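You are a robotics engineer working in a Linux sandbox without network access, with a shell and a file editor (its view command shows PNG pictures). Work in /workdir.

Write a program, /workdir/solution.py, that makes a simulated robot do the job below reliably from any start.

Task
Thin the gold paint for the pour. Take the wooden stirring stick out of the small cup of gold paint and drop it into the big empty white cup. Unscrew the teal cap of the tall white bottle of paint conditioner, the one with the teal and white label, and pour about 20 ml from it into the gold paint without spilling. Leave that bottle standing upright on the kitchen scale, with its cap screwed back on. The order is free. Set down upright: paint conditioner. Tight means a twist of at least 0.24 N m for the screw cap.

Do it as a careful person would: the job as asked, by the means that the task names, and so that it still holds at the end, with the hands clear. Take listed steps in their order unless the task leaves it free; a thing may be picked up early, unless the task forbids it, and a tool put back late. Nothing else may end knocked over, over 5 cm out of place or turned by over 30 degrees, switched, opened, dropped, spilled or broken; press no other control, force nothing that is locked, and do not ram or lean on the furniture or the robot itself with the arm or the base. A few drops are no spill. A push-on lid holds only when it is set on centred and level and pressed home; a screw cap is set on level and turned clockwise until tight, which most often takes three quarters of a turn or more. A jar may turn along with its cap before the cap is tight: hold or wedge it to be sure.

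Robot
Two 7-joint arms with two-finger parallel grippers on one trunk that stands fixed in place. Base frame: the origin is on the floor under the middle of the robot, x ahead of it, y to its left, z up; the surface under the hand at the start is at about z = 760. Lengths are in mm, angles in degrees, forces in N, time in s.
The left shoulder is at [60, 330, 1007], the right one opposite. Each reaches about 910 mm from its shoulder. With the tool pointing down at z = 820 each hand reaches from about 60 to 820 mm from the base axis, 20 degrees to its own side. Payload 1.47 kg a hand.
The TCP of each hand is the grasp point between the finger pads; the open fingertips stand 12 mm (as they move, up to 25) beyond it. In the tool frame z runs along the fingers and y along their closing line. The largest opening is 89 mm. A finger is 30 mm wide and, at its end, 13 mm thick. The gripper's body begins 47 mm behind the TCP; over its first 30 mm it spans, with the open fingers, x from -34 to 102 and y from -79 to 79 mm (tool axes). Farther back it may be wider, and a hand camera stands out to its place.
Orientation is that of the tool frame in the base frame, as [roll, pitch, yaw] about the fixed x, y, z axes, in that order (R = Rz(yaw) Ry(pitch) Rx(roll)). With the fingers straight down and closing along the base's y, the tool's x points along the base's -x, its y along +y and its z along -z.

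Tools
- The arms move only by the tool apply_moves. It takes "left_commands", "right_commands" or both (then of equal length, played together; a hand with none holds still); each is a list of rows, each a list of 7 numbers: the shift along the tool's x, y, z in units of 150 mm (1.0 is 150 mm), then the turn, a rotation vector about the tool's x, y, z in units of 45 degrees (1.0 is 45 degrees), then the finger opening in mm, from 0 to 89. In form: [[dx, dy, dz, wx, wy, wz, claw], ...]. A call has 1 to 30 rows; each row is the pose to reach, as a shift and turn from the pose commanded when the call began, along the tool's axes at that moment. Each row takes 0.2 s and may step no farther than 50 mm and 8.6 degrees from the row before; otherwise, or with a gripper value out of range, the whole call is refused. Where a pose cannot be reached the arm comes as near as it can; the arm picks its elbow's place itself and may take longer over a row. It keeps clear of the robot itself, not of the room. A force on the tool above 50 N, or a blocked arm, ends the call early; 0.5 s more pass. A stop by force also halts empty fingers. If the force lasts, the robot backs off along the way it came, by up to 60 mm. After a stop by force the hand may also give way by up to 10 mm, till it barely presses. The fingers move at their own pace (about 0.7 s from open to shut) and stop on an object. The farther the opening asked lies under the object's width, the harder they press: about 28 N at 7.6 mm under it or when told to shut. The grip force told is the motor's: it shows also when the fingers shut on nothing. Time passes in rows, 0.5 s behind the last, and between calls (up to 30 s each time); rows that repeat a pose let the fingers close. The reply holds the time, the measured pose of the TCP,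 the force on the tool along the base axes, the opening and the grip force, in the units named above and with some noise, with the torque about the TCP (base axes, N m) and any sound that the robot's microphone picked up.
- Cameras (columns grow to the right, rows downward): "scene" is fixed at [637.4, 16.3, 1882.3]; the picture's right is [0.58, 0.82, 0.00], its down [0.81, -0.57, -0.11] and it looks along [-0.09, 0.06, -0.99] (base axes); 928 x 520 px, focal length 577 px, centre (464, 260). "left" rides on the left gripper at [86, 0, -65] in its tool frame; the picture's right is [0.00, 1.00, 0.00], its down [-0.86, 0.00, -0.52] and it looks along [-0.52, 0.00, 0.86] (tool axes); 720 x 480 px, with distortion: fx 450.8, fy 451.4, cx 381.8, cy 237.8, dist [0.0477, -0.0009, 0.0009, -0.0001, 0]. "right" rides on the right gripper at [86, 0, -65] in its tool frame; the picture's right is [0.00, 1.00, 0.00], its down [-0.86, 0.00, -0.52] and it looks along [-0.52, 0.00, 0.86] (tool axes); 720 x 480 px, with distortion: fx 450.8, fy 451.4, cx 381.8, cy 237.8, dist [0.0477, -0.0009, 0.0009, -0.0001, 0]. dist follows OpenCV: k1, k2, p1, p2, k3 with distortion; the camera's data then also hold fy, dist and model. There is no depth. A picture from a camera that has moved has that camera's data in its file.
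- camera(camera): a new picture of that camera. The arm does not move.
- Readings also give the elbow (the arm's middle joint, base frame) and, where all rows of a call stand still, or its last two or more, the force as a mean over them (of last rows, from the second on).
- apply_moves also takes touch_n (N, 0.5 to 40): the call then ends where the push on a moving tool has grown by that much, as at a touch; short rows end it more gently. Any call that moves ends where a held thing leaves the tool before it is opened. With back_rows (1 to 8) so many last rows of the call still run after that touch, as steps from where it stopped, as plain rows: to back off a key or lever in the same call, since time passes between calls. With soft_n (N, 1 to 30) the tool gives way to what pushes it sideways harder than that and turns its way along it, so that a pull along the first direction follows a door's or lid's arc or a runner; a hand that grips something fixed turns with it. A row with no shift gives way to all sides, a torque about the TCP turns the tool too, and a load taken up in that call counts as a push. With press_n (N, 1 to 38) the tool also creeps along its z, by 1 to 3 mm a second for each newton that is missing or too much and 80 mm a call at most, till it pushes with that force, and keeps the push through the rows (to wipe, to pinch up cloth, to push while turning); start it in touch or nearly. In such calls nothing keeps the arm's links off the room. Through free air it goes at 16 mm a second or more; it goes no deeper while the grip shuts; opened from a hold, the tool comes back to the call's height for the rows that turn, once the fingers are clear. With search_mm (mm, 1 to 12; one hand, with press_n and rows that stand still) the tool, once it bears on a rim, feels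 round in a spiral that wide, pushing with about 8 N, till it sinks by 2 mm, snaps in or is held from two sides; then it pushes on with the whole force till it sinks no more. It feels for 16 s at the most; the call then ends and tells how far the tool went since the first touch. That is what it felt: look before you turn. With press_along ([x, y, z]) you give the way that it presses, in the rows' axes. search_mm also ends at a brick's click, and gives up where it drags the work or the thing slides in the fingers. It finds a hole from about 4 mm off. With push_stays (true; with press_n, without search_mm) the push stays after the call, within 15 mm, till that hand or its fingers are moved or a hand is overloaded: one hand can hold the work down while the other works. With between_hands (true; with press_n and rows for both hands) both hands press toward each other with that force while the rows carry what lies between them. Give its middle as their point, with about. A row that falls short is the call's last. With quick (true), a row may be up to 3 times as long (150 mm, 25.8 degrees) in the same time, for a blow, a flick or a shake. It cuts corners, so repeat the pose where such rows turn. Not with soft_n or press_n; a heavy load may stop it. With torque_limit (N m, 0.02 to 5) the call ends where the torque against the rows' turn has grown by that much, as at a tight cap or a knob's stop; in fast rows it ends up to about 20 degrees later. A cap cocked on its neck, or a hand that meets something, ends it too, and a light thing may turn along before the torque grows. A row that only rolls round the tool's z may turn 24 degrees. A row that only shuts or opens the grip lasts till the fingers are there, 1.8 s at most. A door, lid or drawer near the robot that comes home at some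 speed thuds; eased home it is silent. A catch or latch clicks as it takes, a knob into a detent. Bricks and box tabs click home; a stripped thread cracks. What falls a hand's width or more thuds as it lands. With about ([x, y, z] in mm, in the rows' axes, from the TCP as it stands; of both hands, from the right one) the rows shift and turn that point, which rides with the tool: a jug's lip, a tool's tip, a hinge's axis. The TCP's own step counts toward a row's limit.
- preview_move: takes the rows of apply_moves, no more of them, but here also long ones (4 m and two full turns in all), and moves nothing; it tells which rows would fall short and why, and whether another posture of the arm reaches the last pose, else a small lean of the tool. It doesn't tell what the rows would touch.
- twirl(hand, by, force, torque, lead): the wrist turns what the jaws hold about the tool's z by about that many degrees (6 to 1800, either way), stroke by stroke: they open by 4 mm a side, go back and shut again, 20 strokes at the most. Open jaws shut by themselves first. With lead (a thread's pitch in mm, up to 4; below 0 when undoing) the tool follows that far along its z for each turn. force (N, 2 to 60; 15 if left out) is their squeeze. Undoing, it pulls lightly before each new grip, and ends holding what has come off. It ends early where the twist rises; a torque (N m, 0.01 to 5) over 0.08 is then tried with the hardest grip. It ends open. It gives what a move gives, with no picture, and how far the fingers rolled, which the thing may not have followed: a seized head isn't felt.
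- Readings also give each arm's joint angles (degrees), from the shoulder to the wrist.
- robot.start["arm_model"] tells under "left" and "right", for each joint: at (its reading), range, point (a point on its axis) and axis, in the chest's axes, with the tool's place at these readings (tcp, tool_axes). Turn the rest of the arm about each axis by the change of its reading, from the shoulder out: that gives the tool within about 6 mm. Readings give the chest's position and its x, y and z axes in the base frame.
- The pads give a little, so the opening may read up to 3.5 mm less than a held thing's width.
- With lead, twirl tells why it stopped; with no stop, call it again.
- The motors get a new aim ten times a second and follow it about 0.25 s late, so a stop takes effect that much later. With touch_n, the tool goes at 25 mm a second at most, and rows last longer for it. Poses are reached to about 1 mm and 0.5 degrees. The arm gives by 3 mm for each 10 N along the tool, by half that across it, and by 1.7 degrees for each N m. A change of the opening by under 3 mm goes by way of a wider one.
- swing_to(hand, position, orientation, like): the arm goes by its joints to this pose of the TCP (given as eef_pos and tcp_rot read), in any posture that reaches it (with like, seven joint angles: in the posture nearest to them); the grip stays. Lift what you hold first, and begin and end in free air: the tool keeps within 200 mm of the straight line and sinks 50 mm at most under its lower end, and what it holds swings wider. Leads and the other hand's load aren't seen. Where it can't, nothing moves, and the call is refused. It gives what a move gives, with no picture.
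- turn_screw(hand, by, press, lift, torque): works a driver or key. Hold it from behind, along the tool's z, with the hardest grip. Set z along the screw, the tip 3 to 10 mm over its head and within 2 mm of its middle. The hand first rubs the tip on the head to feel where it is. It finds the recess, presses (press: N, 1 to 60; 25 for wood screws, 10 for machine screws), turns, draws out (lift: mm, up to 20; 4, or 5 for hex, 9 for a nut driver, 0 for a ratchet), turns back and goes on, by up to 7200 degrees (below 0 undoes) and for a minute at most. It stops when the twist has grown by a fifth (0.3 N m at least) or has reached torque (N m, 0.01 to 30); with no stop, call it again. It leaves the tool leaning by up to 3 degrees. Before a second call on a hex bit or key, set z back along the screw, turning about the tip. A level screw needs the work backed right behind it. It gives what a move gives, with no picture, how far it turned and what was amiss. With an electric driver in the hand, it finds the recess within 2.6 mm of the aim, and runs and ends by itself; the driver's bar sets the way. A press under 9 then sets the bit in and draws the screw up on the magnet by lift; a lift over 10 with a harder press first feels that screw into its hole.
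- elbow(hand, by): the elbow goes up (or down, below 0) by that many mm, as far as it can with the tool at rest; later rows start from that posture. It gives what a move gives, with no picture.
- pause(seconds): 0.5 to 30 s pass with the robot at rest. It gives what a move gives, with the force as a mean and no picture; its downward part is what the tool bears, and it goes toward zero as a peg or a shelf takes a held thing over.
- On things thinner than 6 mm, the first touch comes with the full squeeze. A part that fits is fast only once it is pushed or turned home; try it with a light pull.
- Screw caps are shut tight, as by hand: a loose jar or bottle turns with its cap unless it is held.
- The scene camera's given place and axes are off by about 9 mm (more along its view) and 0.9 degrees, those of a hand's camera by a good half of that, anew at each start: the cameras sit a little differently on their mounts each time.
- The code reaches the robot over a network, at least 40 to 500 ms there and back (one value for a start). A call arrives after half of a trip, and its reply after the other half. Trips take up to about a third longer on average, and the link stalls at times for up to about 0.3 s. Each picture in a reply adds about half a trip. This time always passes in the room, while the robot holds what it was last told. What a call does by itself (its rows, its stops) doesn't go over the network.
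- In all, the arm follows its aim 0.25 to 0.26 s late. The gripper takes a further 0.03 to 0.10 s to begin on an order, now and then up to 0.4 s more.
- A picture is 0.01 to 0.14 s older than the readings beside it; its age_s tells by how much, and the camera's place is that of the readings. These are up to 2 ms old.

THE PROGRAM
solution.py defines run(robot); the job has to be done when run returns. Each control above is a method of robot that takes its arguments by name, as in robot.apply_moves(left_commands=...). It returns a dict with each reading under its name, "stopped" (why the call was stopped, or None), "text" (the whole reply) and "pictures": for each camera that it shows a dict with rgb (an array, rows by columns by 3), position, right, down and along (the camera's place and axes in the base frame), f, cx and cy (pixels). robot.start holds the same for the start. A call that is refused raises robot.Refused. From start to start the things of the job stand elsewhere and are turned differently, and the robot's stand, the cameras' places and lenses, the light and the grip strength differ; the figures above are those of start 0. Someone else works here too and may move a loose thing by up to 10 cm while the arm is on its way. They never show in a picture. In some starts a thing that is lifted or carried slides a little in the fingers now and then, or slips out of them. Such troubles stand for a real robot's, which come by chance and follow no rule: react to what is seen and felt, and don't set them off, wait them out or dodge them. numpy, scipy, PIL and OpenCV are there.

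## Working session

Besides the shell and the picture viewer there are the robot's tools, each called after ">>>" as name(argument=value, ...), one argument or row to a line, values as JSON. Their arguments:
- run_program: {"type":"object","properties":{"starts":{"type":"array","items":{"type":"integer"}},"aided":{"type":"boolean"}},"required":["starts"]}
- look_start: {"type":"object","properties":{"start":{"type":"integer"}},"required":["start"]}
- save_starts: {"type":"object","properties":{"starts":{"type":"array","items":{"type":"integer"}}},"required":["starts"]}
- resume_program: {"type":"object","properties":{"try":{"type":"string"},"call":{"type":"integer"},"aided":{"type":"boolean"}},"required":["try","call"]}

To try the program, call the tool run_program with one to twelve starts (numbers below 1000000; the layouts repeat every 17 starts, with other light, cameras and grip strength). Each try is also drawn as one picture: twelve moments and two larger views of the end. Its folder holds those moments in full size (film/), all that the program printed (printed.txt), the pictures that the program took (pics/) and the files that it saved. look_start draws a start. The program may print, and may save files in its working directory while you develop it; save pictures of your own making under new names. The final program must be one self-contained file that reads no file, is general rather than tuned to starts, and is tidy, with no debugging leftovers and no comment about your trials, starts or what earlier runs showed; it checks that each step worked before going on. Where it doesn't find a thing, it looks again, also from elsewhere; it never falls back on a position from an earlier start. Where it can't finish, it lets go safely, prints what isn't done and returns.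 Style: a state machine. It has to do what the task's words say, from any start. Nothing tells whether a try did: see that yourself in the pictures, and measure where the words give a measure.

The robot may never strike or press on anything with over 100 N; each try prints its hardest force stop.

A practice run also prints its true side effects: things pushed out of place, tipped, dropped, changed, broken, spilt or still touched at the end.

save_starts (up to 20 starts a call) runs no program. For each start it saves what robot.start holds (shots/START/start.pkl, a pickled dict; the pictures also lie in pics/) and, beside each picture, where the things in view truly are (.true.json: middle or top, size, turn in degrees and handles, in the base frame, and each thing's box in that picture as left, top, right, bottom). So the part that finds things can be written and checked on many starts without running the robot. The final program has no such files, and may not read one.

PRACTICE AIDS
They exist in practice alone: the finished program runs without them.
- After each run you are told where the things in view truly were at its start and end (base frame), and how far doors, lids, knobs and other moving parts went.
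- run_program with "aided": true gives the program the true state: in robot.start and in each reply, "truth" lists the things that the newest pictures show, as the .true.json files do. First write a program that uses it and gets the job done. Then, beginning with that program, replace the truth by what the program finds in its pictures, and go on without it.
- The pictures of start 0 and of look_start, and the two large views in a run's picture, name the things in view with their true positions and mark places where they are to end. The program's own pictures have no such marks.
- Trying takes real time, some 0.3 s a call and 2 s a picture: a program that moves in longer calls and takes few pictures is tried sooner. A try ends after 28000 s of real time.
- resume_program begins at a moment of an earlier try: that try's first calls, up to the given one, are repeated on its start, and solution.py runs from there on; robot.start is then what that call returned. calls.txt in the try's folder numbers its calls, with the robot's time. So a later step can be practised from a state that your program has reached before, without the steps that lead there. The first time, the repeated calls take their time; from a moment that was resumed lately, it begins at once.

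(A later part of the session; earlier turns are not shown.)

```bash
cd /workdir/dev; cat src/a_head.py src/c_arm.py
```

```text
"""Thin the gold paint: stick into the big cup, 20 ml of conditioner, bottle capped on the scale.

Lengths are in mm and angles in degrees, in the robot's base frame unless said otherwise.
"""
import warnings
from collections import Counter

import cv2
import numpy as np
from scipy.optimize import least_squares, minimize
from scipy.spatial.transform import Rotation

# The work place and the things in it.
TABLE = 760.0
TABLE_MIDDLE, TABLE_HALF = np.array([640.0, 0.0]), np.array([380.0, 660.0])
PAN = TABLE + 18
BIG_RIM, BIG_RADIUS = TABLE + 118, 44.0
CANVAS = TABLE + 40
GOLD_RIM, GOLD_RADIUS = CANVAS + 58, 26.0
STICK_LENGTH = 114.0
BOTTLE_RADIUS = 43.0
MOUTH_HEIGHT, MOUTH_RADIUS = 219.0, 13.0
CAP_TOP, CAP_RADIUS, CAP_HEIGHT = 222.0, 17.5, 18.0
THREAD_PITCH = 4.0

UP = np.array([0.0, 0.0, 1.0])


# ---------------------------------------------------------------- geometry

def unit(vector):
    return np.asarray(vector, float) / np.linalg.norm(vector)


def turn(axis, angle):
    return Rotation.from_rotvec(unit(axis) * angle, degrees=True).as_matrix()


def frame(z, x):
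    """The axes with this z and with x as near as can be to the given one."""
    z = unit(z)
    x = unit(x - z * np.dot(x, z))
    return np.column_stack([x, np.cross(z, x), z])


def heading(azimuth, dip=0.0):
    """The direction with this azimuth that points dip degrees below the level."""
    azimuth, dip = np.radians([azimuth, dip])
    return np.array([np.cos(azimuth) * np.cos(dip), np.sin(azimuth) * np.cos(dip), -np.sin(dip)])


def bearing(vector):
    return np.degrees(np.arctan2(vector[1], vector[0]))


def angle_between(a, b):
    return np.degrees(np.arctan2(np.linalg.norm(np.cross(a, b)), np.dot(a, b)))


def at_height(point, z):
    return np.array([point[0], point[1], z], float)


def apart(a, b):
    """The level distance of two points."""
    return float(np.hypot(a[0] - b[0], a[1] - b[1]))


def circle(count, axes=np.eye(3)):
    angles = np.arange(count) * 2 * np.pi / count
    return np.outer(np.cos(angles), axes[:, 0]) + np.outer(np.sin(angles), axes[:, 1])


def pointing(azimuth, dip):
    """Tool axes with the fingers along a heading, closing level, the camera on top."""
    return frame(heading(azimuth, dip), heading(azimuth, dip - 90))



# ---------------------------------------------------------------- the arms

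CAMERA_PLACE, CAMERA_LEAN = np.array([86.0, 0.0, -65.0]), 31.1
OPEN = 89.0
CLEAR = TABLE + 320  # a tool at this height passes over everything
FROM_ABOVE, FROM_THE_SIDE = (0, 20, 15, 90, 0, 70, 0), (0, 0, -30, 140, 90, 100, 10)
NARROWEST = {"stick": 0.8, "cap": 30.0, "bottle": 81.0}


class Trouble(Exception):
    """A step didn't work."""


class Lost(Trouble):
    """A thing isn't in the fingers, or where it was put."""

    def __init__(self, thing, how="slipped out of the fingers"):
        super().__init__(f"the {thing} {how}")
        self.thing = thing


def viewing(target, azimuth, dip, distance, above_middle=0.0):
    """The tool's pose from which its camera sees the target along a heading."""
    axes = pointing(azimuth, dip + above_middle - CAMERA_LEAN)
    return target - heading(azimuth, dip) * distance - axes @ CAMERA_PLACE, axes


class Linkage:
    """An arm's joints, to choose postures and to tell what is in reach."""

    def __init__(self, start, hand):
        model = start["arm_model"][hand]
        chest, chest_axes = np.array(start["chest position"]), np.array(start["chest axes"])
        self.zero = np.array(model["at"])
        self.low, self.high = np.array(model["range"]).T
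        self.points = np.array(model["point"]) @ chest_axes + chest
        self.axes = np.array(model["axis"]) @ chest_axes
        self.tool = np.array(model["tcp"]) @ chest_axes + chest, (np.array(model["tool_axes"]) @ chest_axes).T

    def forward(self, joints):
        spin, shift, points, axes = np.eye(3), np.zeros(3), [], []
        for point, axis, angle in zip(self.points, self.axes, joints - self.zero):
            points.append(spin @ point + shift)
            axes.append(spin @ axis)
            step = turn(axis, angle)
            shift, spin = shift + spin @ (point - step @ point), spin @ step
        return spin @ self.tool[0] + shift, spin @ self.tool[1], np.array(points), np.array(axes)

    def solve(self, position, axes, like):
        """Joint angles near the given ones that reach a pose with some room to spare, or None."""
        joints = np.array(like, float)
        low, high = np.maximum(self.low + 5, [-180, -180, -180, 25, -180, -180, -180]), self.high - 5
        for _ in range(120):
            at, at_axes, points, hinges = self.forward(joints)
            miss = np.append((position - at) / 300, Rotation.from_matrix(axes @ at_axes.T).as_rotvec())
            if np.linalg.norm(miss) < 2e-3:
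                return joints
            slopes = np.vstack([np.cross(hinges, at - points).T / 300, hinges.T])
            step = slopes.T @ np.linalg.solve(slopes @ slopes.T + 1e-3 * np.eye(6), miss)
            joints = np.clip(joints + np.degrees(step) * min(1, 0.3 / np.abs(step).max()), low, high)
        return None


class Arm:
    """One arm with its gripper and camera. Both arms share the newest readings."""

    def __init__(self, robot, hand, readings):
        self.robot, self.hand, self.readings = robot, hand, readings
        self.side = 1 if hand == "left" else -1
        self.linkage = Linkage(robot.start, hand)
        self.shoulder = self.linkage.points[0]
        self.mount = np.zeros(6)
        self.claw = OPEN
        self.load = None

    def reading(self, name):
        return np.array(self.readings[f"{self.hand}_{name}"], float)

    @property
    def position(self):
        return self.reading("eef_pos")

    @property
    def axes(self):
        return Rotation.from_euler("xyz", self.reading("tcp_rot"), degrees=True).as_matrix()

    def outwards(self, point):
        return bearing(point - self.shoulder)

    def call(self, control, **arguments):
        try:
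            reply = control(**arguments)
        except self.robot.Refused as refusal:
            raise Trouble(f"the robot refused a move ({refusal})") from refusal
        self.readings.update(reply)
        log_reply(self, control, reply)  #DBG
        return reply

    def check_load(self, gone=False):
        if self.load and (gone or self.reading("opening") < NARROWEST[self.load]):
            thing, self.load = self.load, None
            raise Lost(thing)

    def rest(self, seconds=0.5):
        self.call(self.robot.pause, seconds=seconds)
        self.check_load()

    def look(self, settle=True):
        if settle:
            self.rest()
        return View(self.robot.camera(camera=self.hand)["pictures"][self.hand], self.mount)

    def follow(self, poses, start=None, **options):
        """Pass through the poses, one a row, from the measured pose or a given one. Gives True at an asked-for touch."""
        origin, axes = start or (self.position, self.axes)
        for first in range(0, len(poses), 30):
            part = poses[first:first + 30]
            rows = [[*(axes.T @ (point - origin) / 150).tolist(),
                     *(Rotation.from_matrix(axes.T @ spin).as_rotvec(degrees=True) / 45).tolist(), self.claw]
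                    for point, spin in part]
            reply = self.call(self.robot.apply_moves, **{f"{self.hand}_commands": rows}, **options)
            self.check_load("left the tool" in str(reply["stopped"]))
            if reply["stopped"]:
                if "touch_n" in options:
                    return True
                raise Trouble(f"the {self.hand} arm was stopped ({reply['stopped']})")
            origin, axes = part[-1]
        if np.linalg.norm(self.position - origin) > 15 or angle_between(self.axes[:, 2], axes[:, 2]) > 6:
            raise Trouble(f"the {self.hand} arm fell short of a pose")
        return False

    def line(self, start, end, step, step_turn):
        """Poses along a straight line. A long roll goes the way that the wrist has room for."""
        (origin, axes), (position, goal) = start, end
        lean = angle_between(axes[:, 2], goal[:, 2])
        hinge = np.cross(axes[:, 2], goal[:, 2]) if lean > 1e-3 else UP
        roll = bearing(((turn(hinge, lean) @ axes).T @ goal)[:, 0])
        wrist = -self.side * self.reading("joint angles")[6]
        if abs(wrist + roll) > 165 and abs(roll) > 20:
            roll = min(roll, roll - 360 * np.sign(roll), key=lambda way: abs(wrist + way))
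        count = int(max(1, np.ceil(np.linalg.norm(position - origin) / step), np.ceil(np.hypot(lean, roll) / step_turn)))
        return [(origin + (position - origin) * share, turn(hinge, lean * share) @ axes @ turn(UP, roll * share))
                for share in np.arange(1, count + 1) / count]

    def move(self, position, axes=None, step=35, step_turn=7, touch=None):
        goal = np.asarray(position, float), self.axes if axes is None else axes
        return self.follow(self.line((self.position, self.axes), goal, step, step_turn), **({"touch_n": touch} if touch else {}))

    def carry(self, position, axes=None):
        """Move the bottle in short legs, and feel after each that it still hangs in the fingers."""
        poses = self.line((self.position, self.axes), (position, self.axes if axes is None else axes), 19, 6)
        for first in range(0, len(poses), 2):
            self.follow(poses[first:first + 2])
            if self.reading("force")[2] > -2.5:
                self.rest()
                self.check_load(gone=self.reading("force")[2] > -2.5)

    def place(self, position, axes, step=20, tolerance=0.6):
        """Move, and take out what is left of the error."""
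        self.move(position, axes, step)
        for _ in range(3):
            self.rest()
            if np.linalg.norm(self.position - position) < tolerance:
                break
            self.move(position, axes)

    def rise(self, height=CLEAR):
        if self.position[2] < height - 25:
            self.move(at_height(self.position, height))

    def posture(self, position, axes, like=FROM_ABOVE):
        like = np.array(like, float)
        if like[2] > 0:
            like[0] = -self.side * self.outwards(position) - 10
        return self.linkage.solve(position, axes, like)

    def first_in_reach(self, poses):
        for position, axes in poses:
            if self.posture(position, axes) is not None:
                return position, axes
        raise Trouble(f"a place is out of the {self.hand} arm's reach")

    def swing(self, position, axes, like=FROM_ABOVE):
        """Go to a pose high over the table, in a posture that leaves the joints room."""
        self.rise()
        joints = self.posture(position, axes, like)
        angles = Rotation.from_matrix(axes).as_euler("xyz", degrees=True)
        try:
            reply = self.call(self.robot.swing_to, hand=self.hand, position=position.tolist(), orientation=angles.tolist(),
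                              **({} if joints is None else {"like": joints.tolist()}))
        except Trouble:
            self.move(position, axes)
            return
        self.check_load()
        if reply["stopped"]:
            raise Trouble(f"the {self.hand} arm was stopped ({reply['stopped']})")

    def travel(self, position, axes, step=35):
        """Go up, across and down to a pose."""
        self.rise()
        self.move(at_height(position, max(position[2], CLEAR)), axes, step)
        if position[2] < CLEAR:
            self.move(position, axes, step)

    def open(self, width=OPEN):
        self.claw, self.load = width, None
        self.follow([(self.position, self.axes)])

    def grip(self, thing, least, most):
        self.claw = 0.0
        self.follow([(self.position, self.axes)] * 2)
        if not least < self.reading("opening") < most:
            raise Trouble(f"the fingers didn't close on the {thing}")
        self.load = thing

    def feel_in(self):
        """Feel round, pressing lightly, until the held cap sinks onto what it bears on."""
        self.call(self.robot.apply_moves, **{f"{self.hand}_commands": [[0, 0, 0, 0, 0, 0, self.claw]] * 4},
                  press_n=8, search_mm=4)
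        self.check_load()

    def twirl(self, degrees, torque):
        """Turn the cap between the fingers; gives why it stopped and how far it went."""
        self.load = None
        reply = self.call(self.robot.twirl, hand=self.hand, by=degrees, force=30, torque=torque,
                          lead=float(np.copysign(THREAD_PITCH, degrees)))
        self.claw = 0.0 if self.reading("grip_force") > 3 else float(self.reading("opening"))
        return str(reply["stopped"] or "")

    def park(self):
        self.swing(np.array([330.0, 480.0 * self.side, CLEAR + 40]), pointing(-30 * self.side, 90))

    def calibrate(self):
        """Find how the camera sits, from views of the table that are turned against each other."""
        views = [View(self.robot.start["pictures"][self.hand])]
        for middle in ((520, 260), (600, 180)):
            target = np.array([middle[0], middle[1] * self.side, TABLE])
            for azimuth, dip in ((170, 121), (110, 121), (45, 96)):
                self.swing(*viewing(target, -self.side * azimuth, dip, 420 / np.sin(np.radians(dip))))
                views.append(self.look())
            mount = mount_error(views)
            if mount is not None:
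                self.mount = mount
                log("mount", self.hand, mount.round(3).tolist())  #DBG
                return
        raise Trouble(f"the {self.hand} camera couldn't be calibrated")
```

```bash
cd /workdir/dev; cat src/d_job.py | head -420
```

```text
# ---------------------------------------------------------------- the job

WANTED = 20.0  # ml, and about as many grams
MENISCUS = 2.1  # ml that the paint's edge doesn't show
SIP = (0.75, 1.5, 1.5, 1.5, 0.75, 0.0)  # degrees of tilt, a row each
LIP_AHEAD = 9.0  # of the cup's middle, as the last drops of a sip cling back under the neck
GRIP_HEIGHT = 128.0  # of the left hand over the bottle's foot
GRIP_DEPTH = 1.5  # of the left TCP beyond the bottle's axis
HANG = GRIP_HEIGHT + 38  # room under the left hand for the bottle, should it slide down
CARRY = CANVAS + HANG + 6
PAN_AHEAD = 104.0  # from the display's middle to the pan's
TIGHT = 0.4  # N m


def level_grip(azimuth, tilt=0.0):
    """The left tool's axes on the bottle, camera down; a tilt tips the mouth to the right."""
    return turn(heading(azimuth), tilt) @ frame(heading(azimuth), -UP)


class Spout:
    """The left tool's poses that tip the bottle over a cup, clear of the canvas."""

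    def __init__(self, cup, azimuth):
        self.cup, self.azimuth = cup, azimuth
        self.mouth = np.array([GRIP_HEIGHT + 5 - MOUTH_HEIGHT, 0.0, 0.0])  # in the tool's axes, until it is seen

    def pose(self, tilt):
        lip = level_grip(self.azimuth, 83) @ (self.mouth - [0, MOUTH_RADIUS, 0])
        cos, sin = np.cos(np.radians(max(tilt, 18))), np.sin(np.radians(max(tilt, 18)))
        height = CANVAS + max(HANG * cos + BOTTLE_RADIUS * sin + 2, 101.0)
        back = np.interp(tilt, [20, 60], [16, 0]) - LIP_AHEAD
        return at_height(self.cup + back * heading(self.azimuth + 90) - lip, height), level_grip(self.azimuth, tilt)

    def sweep(self, start, end, step):
        return [self.pose(tilt) for tilt in np.linspace(start, end, int(abs(end - start) / step) + 2)[1:]]

    def doorstep(self):
        """The pose by which the upright bottle goes round the cup."""
        position, axes = self.pose(0)
        return position - 150 * heading(self.azimuth), axes


class Job:
    """The state machine. Each state does one step, checks it and names the next state."""

    def __init__(self, robot):
        self.robot = robot
        readings = dict(robot.start)
        self.left, self.right = Arm(robot, "left", readings), Arm(robot, "right", readings)
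        self.gold_cup = self.big_cup = self.scale = self.spout = None
        self.stick_foot = None  # in the right tool's axes
        self.level = 0.0  # of the paint before any pouring: the highest seen, as glare only makes it look lower
        self.full_weight = None
        self.poured = 0.0
        self.pours = 0
        self.tilt = 80.3  # of the bottle between sips, when nothing runs
        self.capped = True
        self.bottle = self.fallen = self.stood = None
        self.cap = self.cap_in_hand = self.tight_height = None
        self.todo = ["stick in the big cup", "20 ml poured", "bottle on the scale", "cap screwed on"]

    def run(self):
        state, failures = "calibrate", Counter()
        for _ in range(70):
            if state == "finished" or failures[state] >= 5:
                break
            log("==", state, self.left.readings["time_s"])  #DBG
            try:
                state = getattr(self, state)()
            except (Trouble, ValueError, cv2.error) as trouble:
                print(f"{state}: {trouble}")
                failures[state] += 1
                if isinstance(trouble, Lost):
                    state = f"recover_{trouble.thing}"
        if state != "finished":
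            print(f"Giving up at the step '{state}'.")
            self.let_go()
        print("Not done: " + ", ".join(self.todo) + "." if self.todo else f"Done, with {self.poured:.0f} ml poured.")

    def mark(self, item, done=True):
        self.todo = [other for other in self.todo if other != item] + ([] if done else [item])

    # ------------------------------------------------------------ looking for things

    def scene(self):
        return View(self.robot.camera(camera="scene")["pictures"]["scene"])

    def spot(self, finder, name):
        """Roughly where a thing is: by the scene camera, past the arms if need be, or by a hand's."""
        place = finder(self.scene())
        if place is not None:
            return place
        free = [arm for arm in (self.right, self.left) if arm is self.right or arm.claw > 0 and arm.position[2] > CLEAR - 50]
        for arm in free:
            arm.park()
        place = finder(self.scene())
        for arm in free:
            for x, y in ((480, 380), (480, 80), (780, 20), (760, 330)):
                if place is None:
                    target = np.array([x, y * arm.side, TABLE])
                    arm.swing(*viewing(target, arm.outwards(target), 85, 480))
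                    place = finder(arm.look())
            if place is None:
                arm.park()
        if place is None:
            raise Trouble(f"the {name} isn't to be seen")
        return place

    @property
    def pan(self):
        return on_scale(self.scale, PAN_AHEAD, 0.0)

    def look_at_scale(self):
        """Bring the right camera over the display and find the scale anew."""
        scale = self.scale
        for _ in range(3):
            if scale is None:
                scale = self.spot(find_scale, "scale")
            display = at_height(scale, PAN)
            pose = viewing(display, scale[2] - 75, 117.5, 360, 3.6)
            if apart(self.right.position, pose[0]) > 5:
                self.right.travel(*pose)
            view = self.right.look()
            scale = fit_display(view, scale)
            scale = find_scale(view, display) if scale is None else scale
            if scale is not None and apart(scale, display) < 35:
                self.scale = scale
                return view
        raise Trouble("the scale's display isn't to be seen")

    # ------------------------------------------------------------ the stick

    def calibrate(self):
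        self.right.calibrate()
        self.right.park()
        self.left.calibrate()
        self.left.park()
        return "take_stick"

    def inspect_paint(self):
        """Look into the gold cup from two sides; gives the stick that leans in it, or None."""
        arm = self.right
        arm.open()
        if arm.position[2] < GOLD_RIM + 90:
            arm.move(arm.position - 45 * arm.axes[:, 2], step=15)
        arm.rise()
        cup, views = self.spot(find_gold_cup, "gold paint"), []
        for side in (-22, 24):
            pose = arm.first_in_reach(viewing(cup + 6 * UP, arm.outwards(cup) + side, dip, 220, 4) for dip in (68, 60, 52))
            if not views:
                arm.swing(at_height(pose[0] - 60 * heading(arm.outwards(cup)), CLEAR), pose[1])
            arm.move(*pose)
            views.append(arm.look())
            before, cup = cup, find_gold_cup(views[-1], cup)
            if cup is None or apart(cup, before) > (60, 4)[len(views) - 1]:
                raise Trouble("the gold paint isn't where it was seen")
        self.gold_cup, self.level = cup, max(self.level, np.mean([paint_level(view, cup) for view in views]))
        return find_stick(views, cup)

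    def take_stick(self):
        arm = self.right
        stick = self.inspect_paint()
        log("gold", self.gold_cup, "level", self.level, "stick", getattr(find_stick, "d", None))  #DBG
        if stick is None:
            raise Trouble("the stick isn't to be seen in the gold paint")
        top, along = stick
        grasp, axes = arm.first_in_reach(self.stick_grasps(top, along))
        arm.claw = 40.0
        arm.place(grasp - 45 * axes[:, 2], axes)
        cup = find_gold_cup(arm.look(settle=False), self.gold_cup)
        if cup is None or apart(cup, self.gold_cup) > 3:
            raise Trouble("the gold paint has been moved")
        arm.move(grasp - 12 * axes[:, 2], axes, step=12)
        if arm.move(grasp, axes, step=4, touch=3):
            raise Trouble("the fingers met something at the stick")
        self.grip_stick(top, along)
        arm.move(grasp + 40 * along, axes, step=8)
        arm.move(grasp + 60 * along + 70 * UP, axes, step=12)
        return "drop_stick"

    def grip_stick(self, top, along):
        arm = self.right
        arm.grip("stick", 1, 14)
        self.stick_foot = arm.axes.T @ (top - STICK_LENGTH * along - arm.position), arm.axes.T @ along

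    def stick_grasps(self, top, along):
        """Poses that pinch the stick's top, by its edges where the arm can, else by its faces."""
        across = unit(np.cross(UP, along))
        outwards = self.right.outwards(top)
        for closing in sorted((across, np.cross(along, across)), key=lambda way: abs(way @ heading(outwards, 42))):
            for dip in (42, 36, 28):
                wish = heading(outwards, dip)
                axes = frame(wish - closing * (wish @ closing), UP)
                axes = frame(axes[:, 2], np.cross(closing * np.sign(closing @ axes[:, 1]), axes[:, 2]))
                yield top - 20 * along - 20 * axes[:, 2], axes

    def drop_stick(self):
        arm = self.right
        arm.rise(CLEAR - 40)
        rim = self.spot(find_big_cup, "big cup")
        foot, along = self.stick_foot
        dip = np.clip(90 - np.degrees(np.arctan2(along[0], -along[2])), 30, 110)
        choices = (pointing(arm.outwards(rim) + side, dip) for side in (0, 30, 60))
        hover, axes = arm.first_in_reach((rim + 85 * UP - axes @ foot, axes) for axes in choices)
        if dip < 45:
            arm.swing(at_height(hover, CLEAR + 40), axes)
        for _ in range(4):
            arm.move(rim + 85 * UP - axes @ foot, axes, step=30)
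            before, rim = rim, find_big_cup(arm.look(), rim)
            if rim is None:
                raise Trouble("the big cup isn't where it was seen")
            if apart(rim, before) < 8:
                break
        else:
            raise Trouble("the big cup doesn't stay in place")
        log("big cup", rim)  #DBG
        self.big_cup, hover = rim, arm.position
        low = rim - 75 * UP - axes @ foot
        arm.move(rim + 15 * UP - axes @ foot, axes, step=20)
        if arm.move(at_height(low, max(low[2], BIG_RIM + 36)), axes, step=5, touch=3):
            raise Trouble("the stick met something over the big cup")
        arm.open(35)
        arm.move(hover, axes)
        view = arm.look()
        rim = find_big_cup(view, rim)
        if rim is None or not holds_stick(view, rim):
            raise Lost("stick", "doesn't show in the big cup")
        self.mark("stick in the big cup")
        return "take_bottle"

    def recover_stick(self):
        """Find out where the stick has fallen: back into the paint, into the big cup or elsewhere."""
        arm = self.right
        if self.inspect_paint() is not None:
            return "take_stick"
        arm.park()
        rim = self.spot(find_big_cup, "big cup")
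        arm.swing(*viewing(rim, arm.outwards(rim), 90, 280, 5))
        view = arm.look()
        self.big_cup = find_big_cup(view, rim)
        if self.big_cup is None:
            raise Trouble("the big cup isn't where it was seen")
        if not holds_stick(view, self.big_cup):
            return "pick_up_stick"
        self.mark("stick in the big cup")
        return "take_bottle"

    def pick_up_stick(self):
        arm = self.right
        arm.open(26)
        arm.park()
        stick = find_lying_stick(self.scene(), before=View(self.robot.start["pictures"]["scene"]))
        log("lying", stick, find_lying_stick.s)  #DBG
        for go in (arm.swing, arm.move):
            if stick is not None:
                go(*arm.first_in_reach(viewing(stick[0], arm.outwards(stick[0]), dip, 380, 5) for dip in (90, 82, 74)))
                stick = find_lying_stick(arm.look(), stick[0])
                log("lying", stick, find_lying_stick.s)  #DBG
        if stick is None:
            raise Trouble("the stick isn't to be seen")
        grasps = list(self.flat_stick_grasps(*stick))
        if not grasps:
            raise Trouble("the stick lies too near a cup for the hand")
        grasp, axes = arm.first_in_reach(grasps)
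        arm.swing(at_height(grasp, CLEAR), axes)
        arm.move(at_height(grasp, CANVAS + 60), axes)
        if not arm.move(at_height(grasp, TABLE + 15), axes, step=3, touch=3):
            raise Trouble("the fingers didn't reach the stick")
        log("pinch", arm.position, arm.reading("force"))  #DBG
        along = unit(at_height(axes[:, 0], 0))
        self.grip_stick(at_height(stick[0] + STICK_LENGTH / 2 * along, arm.position[2] - 28), along)
        arm.move(arm.position + 60 * UP, step=12)
        return "drop_stick"

    def flat_stick_grasps(self, middle, bare):
        """Poses clear of the cups that pinch a lying stick with the fingers' corners; their flat ends ride over it."""
        for along in (bare, -bare):
            grasp = middle + 18 * along
            hand = grasp + np.outer([0, 40, 80], along)
            if all(apart(point, self.gold_cup) > 70 and apart(point, self.big_cup) > 115 for point in hand):
                yield grasp, frame(-UP, along) @ turn([0, 1, 0], -18)

    # ------------------------------------------------------------ the bottle

    def take_bottle(self):
        arm = self.left
        if arm.position[2] < CLEAR - 50:
            self.withdraw_left()
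        if self.scale is None:
            self.look_at_scale()
        self.right.travel(at_height(self.pan + [-60, -230, 0], CLEAR), pointing(-40, 90))
        foot = at_height(self.spot(find_cap, "bottle"), TABLE)
        azimuth = np.clip(arm.outwards(foot) - 65, -95, -50)
        ahead, axes = heading(azimuth), level_grip(azimuth)
        arm.swing(foot + (GRIP_HEIGHT + 250) * UP - 140 * ahead, axes, FROM_THE_SIDE)
        cap = find_cap(self.scene(), foot)
        if cap is not None and apart(cap, foot) > 15:
            raise Trouble("the bottle has been moved")
        if arm.move(foot + GRIP_HEIGHT * UP - 140 * ahead, axes, step=5, touch=4):
            raise Trouble("the hand met something beside the bottle")
        self.close_in(foot, axes, by_cap=True)
        return "set_on_scale"

    def close_in(self, foot, axes, by_cap):
        """Look at the bottle from in front of it, go in and grip it."""
        arm, ahead = self.left, axes[:, 2]
        for _ in range(6):
            view = arm.look()
            foot = find_cap_from_below(view, foot) if by_cap else foot
            foot = None if foot is None else find_bottle_sides(view, foot, 12 if by_cap else 36)
            if foot is None:
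                raise Trouble("the bottle isn't where it was seen")
            offset = axes.T @ (foot + GRIP_HEIGHT * UP - arm.position)
            log("bottle", foot, offset)  #DBG
            if abs(offset[1]) < 4 and 60 < offset[2] < 80:
                break
            arm.move(foot + GRIP_HEIGHT * UP - (70 if abs(offset[1]) < 35 else 130) * ahead, axes, step=25)
        else:
            raise Trouble("the bottle doesn't stay in place")
        grasp = foot + GRIP_HEIGHT * UP + GRIP_DEPTH * ahead
        arm.move(grasp - 47 * ahead, axes, step=12)
        arm.place(grasp - 32 * ahead, axes, step=8, tolerance=0.8)
        if arm.move(grasp, axes, step=3, touch=3) and apart(arm.position, grasp) > 4:
            raise Trouble("a finger met the bottle")
        self.grip_bottle()

    def grip_bottle(self):
        self.left.grip("bottle", NARROWEST["bottle"], 87.5)
        self.stood = self.left.position, self.left.axes

    def withdraw_left(self):
        arm = self.left
        arm.open()
        arm.move(arm.position - 24 * arm.axes[:, 2], step=6)
        arm.move(arm.position - 60 * arm.axes[:, 2], step=20)
        arm.rise(CLEAR + 50)

    def set_on_scale(self):
        arm = self.left
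        height = max(arm.position[2], PAN + HANG)
        if height > arm.position[2] + 5:
            arm.carry(at_height(arm.position, height))
        for _ in range(4):
            self.right.rise()
            arm.carry(at_height(self.pan, height), level_grip(arm.outwards(self.pan) - 22))
            self.look_at_scale()
            if apart(arm.position, self.pan) < 6:
                break
        else:
            raise Trouble("the scale doesn't stay in place")
        if not arm.move(at_height(arm.position, PAN + GRIP_HEIGHT - 22), step=3, touch=5):
            raise Trouble("the bottle didn't meet the scale")
        log("set down", arm.position, arm.reading("opening"))  #DBG
        arm.open()
        self.bottle = arm.position - GRIP_DEPTH * arm.axes[:, 2]
        self.mark("bottle on the scale")
        return "unscrew" if self.capped else "weigh"

    def hold_bottle(self):
        """Take hold of the bottle that stands on the scale between the open fingers."""
        arm = self.left
        if arm.load is None:
            deeper = np.clip((self.bottle - arm.position) @ arm.axes[:, 2] + GRIP_DEPTH, 0, 10)
            grasp = at_height(arm.position + deeper * arm.axes[:, 2], PAN + GRIP_HEIGHT)
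            log("hold", grasp - arm.position)  #DBG
            if np.linalg.norm(grasp - arm.position) > 2:
                arm.move(grasp, step=2, touch=3)
            self.grip_bottle()

    def recover_bottle(self):
        """The bottle has slid down between the fingers and stands under them: take it afresh."""
        arm = self.left
        if self.fallen is None:
            if angle_between(arm.axes[:, 0], -UP) > 25:
                raise Trouble("the bottle has fallen while tipped")
            on_canvas = arm.reading("opening") > 60 and arm.position[2] > CANVAS + GRIP_HEIGHT + 25
            level = PAN if apart(arm.position, self.pan) < 85 else CANVAS if on_canvas else TABLE
            self.fallen = at_height(arm.position, level), level_grip(bearing(arm.axes[:, 2]))
        foot, axes = self.fallen
        self.right.rise()
        arm.open()
        arm.rest(1.0)
        arm.move(at_height(foot - 70 * axes[:, 2], arm.position[2]), axes, step=8)
        if arm.move(at_height(arm.position, foot[2] + GRIP_HEIGHT), axes, step=8, touch=4):
            raise Trouble("the hand met something beside the bottle")
        self.close_in(foot, axes, by_cap=False)
        self.fallen = None
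        arm.carry(at_height(arm.position, foot[2] + HANG))
        return "set_on_scale"

    # ------------------------------------------------------------ the cap

    def over_cap(self, top):
        """Look down on the cap, wherever it is on the level of this top, until the hand is over it."""
        arm = self.right
        arm.open(52)
        for _ in range(4):
            axes = pointing(arm.outwards(top), 90)
            if apart(arm.position, top) > 30:
                arm.travel(top + 60 * UP, axes)
            else:
                arm.move(top + 60 * UP, axes, step=20)
            view = arm.look()
            before, top = top, find_cap(view, top, 130, top[2])
            log("cap", top, None if top is None else fit_cap(view, top))  #DBG
            if top is None:
                break
            if apart(top, before) < 12:
                return top, axes, view
        raise Lost("cap", "isn't where it was")

    def reach_cap(self, top, axes, depth):
        arm = self.right
        arm.place(top + 28 * UP, axes, step=12, tolerance=0.8)
        if arm.move(top + depth * UP, axes, step=4, touch=4):
            raise Trouble("a finger met something at the cap")

    def unscrew(self):
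```

```bash
cd /workdir/dev; sed -n 420,720p src/d_job.py; cat x_mov.py mk.py dbg.py
```

```text
    def unscrew(self):
        arm = self.right
        self.bottle, axes, _ = self.over_cap(at_height(self.left.position, PAN + CAP_TOP))
        self.hold_bottle()
        view = arm.look(settle=False)
        top = find_cap(view, self.bottle, 20, PAN + CAP_TOP)
        if top is None:
            raise Trouble("the cap isn't on the bottle")
        self.bottle, height = top, fit_cap(view, top)[2]
        self.tight_height = self.tight_height or height
        loose = height > self.tight_height + 2.5
        self.reach_cap(top, axes, 7 if loose else 3)
        self.mark("cap screwed on", False)
        if not (loose and self.lift_cap()) and "come off" not in arm.twirl(-1080, 1.0):
            raise Trouble("the cap hasn't come off")
        arm.load, self.capped = "cap", False
        return "put_cap_down"

    def lift_cap(self):
        """Pull lightly at a cap that stands high on the neck; gives whether it has come off."""
        self.right.grip("cap", 30, 40)
        return not self.right.move(self.right.position + 16 * UP, step=2, touch=12)

    def free_spot(self):
        """A place on the table to the right of the scale, away from the big cup."""
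        rim = find_big_cup(self.scene(), self.big_cup)
        self.big_cup = self.big_cup if rim is None else rim
        spots = [at_height(on_scale(self.scale, PAN_AHEAD + x, y), TABLE)
                 for x in range(-130, 111, 20) for y in range(-160, -421, -20) if x < 40 or y > -320]
        return max(spots, key=lambda spot: min(apart(spot, self.big_cup), 200) - 0.2 * apart(spot, self.pan))

    def put_cap_down(self):
        arm = self.right
        if apart(arm.position, self.pan) < 60:
            arm.move(arm.position + 30 * UP, step=8)
        spot = self.free_spot()
        axes = pointing(arm.outwards(spot), 90)
        arm.travel(spot + 50 * UP, axes)
        if not arm.move(spot + 14 * UP, axes, step=2.5, touch=3):
            raise Trouble("the cap didn't meet the table")
        log("cap down", arm.position)  #DBG
        arm.open(52)
        self.cap = spot + CAP_HEIGHT * UP
        arm.move(self.cap + 60 * UP, step=20)
        return "weigh" if "20 ml poured" in self.todo else "take_cap"

    def take_cap(self):
        arm = self.right
        self.cap, axes, view = self.over_cap(self.cap)
        if shows_hollow(view, self.cap):
            raise Trouble("the cap lies upside down")
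        self.reach_cap(self.cap, axes, 7.5)
        arm.grip("cap", 30, 40)
        self.cap_in_hand = arm.axes.T @ (self.cap - arm.position) * [1, 0, 1]
        return "screw_on"

    def read_scale(self):
        readings = []
        for _ in range(4):
            grams = read_display(self.look_at_scale(), self.scale)
            if grams is not None and grams > 200:
                readings.append(grams)
                if len(readings) > 1 and abs(readings[-1] - readings[-2]) <= 1:
                    log("grams", readings)  #DBG
                    return np.mean(readings[-2:])
        raise Trouble("the scale shows no steady weight of the bottle")

    def weigh(self):
        self.left.open()
        weight = self.read_scale()
        self.full_weight = self.full_weight or weight
        self.poured = self.full_weight - weight
        if self.poured < WANTED - 3.5 and self.pours < 4:
            return "carry_to_paint"
        self.mark("20 ml poured", abs(self.poured - WANTED) <= 4)
        return "take_cap"

    def screw_on(self):
        arm = self.right
        self.hold_bottle()
        mouth = at_height(self.left.position, PAN + MOUTH_HEIGHT)
        axes = pointing(arm.outwards(mouth), 90)
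        arm.travel(mouth + 70 * UP, axes)
        view = arm.look()
        mouth = find_mouth(view, mouth, UP, 15 * np.eye(3)[:2])
        held = find_held_cap(view, arm.position, arm.axes)
        log("mouth", mouth, find_mouth.s, "held", getattr(find_held_cap, "d", None), self.cap_in_hand, self.left.position)  #DBG
        if mouth is None:
            raise Trouble("the bottle's mouth isn't to be seen")
        if held is not None and (np.any(np.abs(held[0] - self.cap_in_hand) > [3, 4, 6]) or angle_between(held[1], -UP) > 8):
            print("screw_on: the cap has slid in the fingers")
            return "put_cap_down"
        seat = at_height(mouth, PAN + CAP_TOP + THREAD_PITCH) - axes @ self.cap_in_hand
        arm.place(seat + 18 * UP, axes, step=12)
        touched = arm.move(seat - 7 * UP, axes, step=2, touch=3)
        log("touched", touched, arm.position - seat)  #DBG
        if touched and arm.position[2] > seat[2] + 4:
            arm.feel_in()
            log("felt in", arm.position - seat)  #DBG
        if not touched or arm.position[2] > seat[2] + 4:
            raise Trouble("the cap didn't go onto the neck")
        self.capped = True
        return "tighten"

    def tighten(self):
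        arm = self.right
        top = at_height(self.left.position, PAN + CAP_TOP)
        if arm.load is None:
            self.reach_cap(*self.over_cap(top)[:2], 3)
        if "torque" not in arm.twirl(720, TIGHT):
            raise Trouble("the cap isn't tight yet")
        top, _, view = self.over_cap(top)
        log("tight", fit_cap(view, top)[2], self.tight_height)  #DBG
        if fit_cap(view, top)[2] > self.tight_height + 2:
            print("tighten: the cap has jammed above its seat")
            return "unscrew"
        self.mark("cap screwed on")
        return "clear_hands"

    def recover_cap(self):
        """Find out where the cap is: on the bottle's neck or somewhere round it."""
        arm = self.right
        arm.open(52)
        top = at_height(self.left.position, PAN + CAP_TOP)
        arm.travel(top + 60 * UP, pointing(arm.outwards(top), 90))
        if find_cap(arm.look(), top, 15, top[2]) is not None:
            return "unscrew"
        arm.park()
        top = self.spot(lambda view: find_cap(view, top=TABLE + CAP_HEIGHT), "cap")
        if apart(top, self.left.position) < 130:
            raise Trouble("the cap lies too near the bottle for the hand")
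        arm.travel(top + 110 * UP, pointing(arm.outwards(top), 90))
        top = fit_cap(arm.look(), top)
        log("loose cap", top)  #DBG
        if top is None:
            raise Trouble("the cap isn't where it was seen")
        level = min((TABLE, PAN, CANVAS), key=lambda level: abs(level + CAP_HEIGHT - top[2]))
        self.cap = at_height(top, level + CAP_HEIGHT)
        return "weigh" if "20 ml poured" in self.todo else "take_cap"

    # ------------------------------------------------------------ the pour

    def watch_paint(self):
        """Bring the right camera to the gold cup and find the cup anew."""
        arm = self.right
        for _ in range(3):
            if self.gold_cup is None:
                self.gold_cup = self.spot(find_gold_cup, "gold paint")
            cup = self.gold_cup
            pose = arm.first_in_reach(viewing(cup, arm.outwards(cup) + side, 54, 215, -1) for side in (32, 22, 10))
            if apart(arm.position, pose[0]) > 5:
                arm.travel(pose[0] + 70 * UP, pose[1])
                self.gold_cup = find_gold_cup(arm.look(), cup)
                if self.gold_cup is None or apart(self.gold_cup, cup) > 12:
                    continue
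                arm.move(*pose)
            self.gold_cup = find_gold_cup(arm.look(), cup)
            if self.gold_cup is not None and apart(self.gold_cup, cup) < 12:
                return self.gold_cup
        raise Trouble("the gold paint doesn't stay in place")

    def plan_spout(self, cup):
        """The way to hold the bottle that leaves the elbow and the wrist the most room."""
        def strain(spout):
            joints = self.left.linkage.solve(*spout.pose(84), (15, 65, 10, 60, 160, 40, -60))
            return np.inf if joints is None else max((joints[4] - 150) / 25, (60 - joints[3]) / 35)

        spout = min((Spout(cup, self.left.outwards(cup) + side) for side in range(-12, 9, 2)), key=strain)
        if strain(spout) == np.inf:
            raise Trouble("the gold paint is out of the left arm's reach")
        return spout

    def carry_to_paint(self):
        arm = self.left
        self.hold_bottle()
        self.spout = self.plan_spout(self.watch_paint())
        log("spout", self.spout.cup, self.spout.azimuth)  #DBG
        self.mark("bottle on the scale", False)
        arm.carry(at_height(arm.position, CARRY))
        arm.carry(*self.spout.doorstep())
        cup = find_gold_cup(self.right.look(settle=False), self.gold_cup, 10)
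        if cup is None:
            raise Trouble("the gold paint has been moved")
        arm.carry(*self.spout.pose(0))
        return "pour"

    def pour(self):
        arm, spout = self.left, self.spout
        try:
            arm.follow(spout.sweep(0, 60, 6) + spout.sweep(60, 70, 4))
            view = self.right.look()
            self.aim(view, (22, 22, 18))
            log("aim", spout.cup, spout.mouth, find_mouth.s)  #DBG
            if spout.mouth[0] > GRIP_HEIGHT + 18 - MOUTH_HEIGHT:
                raise Trouble("the bottle has slid in the fingers and needs a new grip")
            if not self.pours:
                self.level = max(self.level, paint_level(view, spout.cup) - 1)
            arm.follow(spout.sweep(70, self.tilt, 1.5))
            self.pours += 1
            self.dose()
        except Lost:
            raise
        except Trouble as trouble:
            print(f"pour: {trouble}")
        return "stand_up"

    def aim(self, view, spans):
        """Find the cup and the bottle's mouth, across the view or in depth too, and let the spout follow."""
        arm, spout = self.left, self.spout
        expected = arm.position + arm.axes @ spout.mouth
        ways = frame(expected - view.origin, UP).T[:len(spans)] * np.array(spans)[:, None]
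        cup, mouth = find_gold_cup(view, spout.cup, 20), find_mouth(view, expected, -arm.axes[:, 0], ways, 0.6)
        if cup is None or mouth is None:
            raise Trouble("the cup and the bottle's mouth aren't both in sight")
        if len(spans) == 3 or max(apart(cup, spout.cup), apart(mouth, expected)) > 3:
            spout.cup, spout.mouth = cup, arm.axes.T @ (mouth - arm.position)

    def dose(self):
        """Pour in sips of about 2 ml, and see after each how far the paint has risen."""
        arm, spout, volume = self.left, self.spout, max(self.poured, MENISCUS)
        resting = spout.pose(self.tilt)
        for _ in range(30):
            sip = [spout.pose(self.tilt + more) for more in SIP]
            arm.follow(sip, resting)
            resting, view = sip[-1], self.right.look(settle=False)
            before, volume = volume, max(volume - 1, gold_volume(self.level, paint_level(view, spout.cup)) + MENISCUS)
            note("sip t %.1f tilt %.2f is %.2f V %.1f" % (arm.readings["time_s"], self.tilt, angle_between(-arm.axes[:, 0], UP), volume), spout.mouth, round(find_mouth.s, 2))  #DBG
            if volume > WANTED - 1:
                return
            self.aim(view, (14, 14))
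            self.tilt += np.interp(volume - before, [0, 4], [0.3, -0.17])

    def stand_up(self):
        arm, spout = self.left, self.spout
        tilt = angle_between(-arm.axes[:, 0], UP)
        if tilt > 72:
            arm.follow(spout.sweep(tilt, 72, 5) + [spout.pose(72)] * 4)
            log("after V %.1f" % gold_volume(self.level, paint_level(self.right.look(settle=False), spout.cup)))  #DBG
        if tilt > 3:
            arm.follow(spout.sweep(min(tilt, 72), 0, 6))
        arm.carry(*spout.doorstep())
        return "set_on_scale"

    # ------------------------------------------------------------ the end

    def clear_hands(self):
        self.look_at_scale()
        if self.left.position[2] < CLEAR - 50:
            self.withdraw_left()
        self.mark("bottle on the scale", False)
        self.read_scale()
        self.mark("bottle on the scale")
        return "finished"

    def let_go(self):
        """Set down what the hands hold and take them away."""
        for step in (self.empty_right, self.empty_left):
            try:
                step()
            except Trouble as trouble:
                print(f"let_go: {trouble}")

    def empty_right(self):
        arm = self.right
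        if arm.load == "cap":
            self.put_cap_down()
        elif arm.load:
            arm.move(at_height(arm.position, TABLE + 25), step=4, touch=2)
        arm.open(52)
        arm.park()

    def empty_left(self):
        arm = self.left
        if arm.load and apart(arm.position, self.stood[0]) > 5:
            if self.spout and apart(arm.position, self.spout.cup) < 150:
                self.stand_up()
            arm.carry(at_height(self.stood[0], CARRY), self.stood[1])
        if arm.load and arm.move(self.stood[0] - 10 * UP, step=3, touch=5):
            self.mark("bottle on the scale", apart(arm.position, self.pan) < 40)
        if arm.position[2] < CLEAR - 50:
            self.withdraw_left()


def run(robot):
    with warnings.catch_warnings():
        warnings.simplefilter("ignore")
        Job(robot).run()

def run(robot):
    rng=np.random.default_rng(int(abs(robot.start['left_eef_pos'][0])*10)); job=Job(robot)
    def off(name):
        a=rng.uniform(0,360); d=rng.uniform(60,100); print('STALE',name,round(a),round(d)); note('STALE',name,a,d); return d*heading(a)
    seen=Counter(); old=Job.spot; real_find=find_cap; st={}
    def spot(self,finder,name):
        p=old(self,finder,name); seen[name]+=1
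        if seen[name]>1: return p
        if name in('gold paint','big cup'): return p+off(name)
        if name=='bottle':
            st['b']=True; return p+off(name)
        return p
    Job.spot=spot
    def fc(view,near=None,*a,**k):
        if near is not None and st.pop('b',False): return None
        return real_find(view,near,*a,**k)
    globals()['find_cap']=fc
    def before(name,act):
        o=getattr(Job,name)
        def new(self):
            seen[name]+=1
            if seen[name]==1: act(self)
            return o(self)
        setattr(Job,name,new)
    before('set_on_scale',lambda s:setattr(s,'scale',s.scale+off('scale')))
    before('carry_to_paint',lambda s:setattr(s,'gold_cup',s.gold_cup+off('gold2')))
    before('take_cap',lambda s:setattr(s,'cap',s.cap+off('cap')))
    with warnings.catch_warnings():
        warnings.simplefilter("ignore")
        job.run()
import glob,sys,os
src=''.join(open(f).read() for f in sorted(glob.glob('/workdir/dev/src/*.py')))
dev=src+open('/workdir/dev/dbg.py').read()
open('/workdir/dev/sol.py','w').write(dev)
final=''.join(l for l in src.splitlines(True) if '#DBG' not in l)
if __name__=='__main__':
    out=final if sys.argv[1]=='final' else dev
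    for extra in sys.argv[2:]: out+=open(extra).read()
    compile(out,'solution.py','exec'); open('/workdir/solution.py','w').write(out); print(len(out.splitlines()),'lines')

# ---- development only
import time as _time
_T0=_time.time()
np.set_printoptions(precision=1,suppress=True,linewidth=200)
def note(*a):
    with open('log.txt','a') as f: print(*a,file=f)
def log(*a):
    note(*a)
    if a and str(a[0]).startswith(('stop V','after V','grams','lying','pinch','loose','SAB','felt')): print(*a,flush=True)
def log_reply(arm,control,r):
    h=arm.hand
    with open('moves.txt','a') as f: f.write('%6.1f %5.0f %s %s %s %s F%s op %.1f %.0f q%s\n'%(r['time_s'],_time.time()-_T0,h[0],'cam' if r.get('pictures') else 'call',r[h+'_eef_pos'],r[h+'_tcp_rot'],r[h+'_force'],r[h+'_opening'],r[h+'_grip_force'],np.round(r[h+'_joint angles']).astype(int).tolist()))
    if r.get('pictures'): return
    for l in r['text'].split('\n'):
        if l.strip() and not any(k in l for k in('_eef_pos','_tcp_rot','t_force','_ft_torque','_opening','_grip_force','_joint angles','_elbow','chest ','time_s','joints allow','mean force','changed by as much','strokes:')): note('   >> %.1f'%r['time_s'],l[:200])
```

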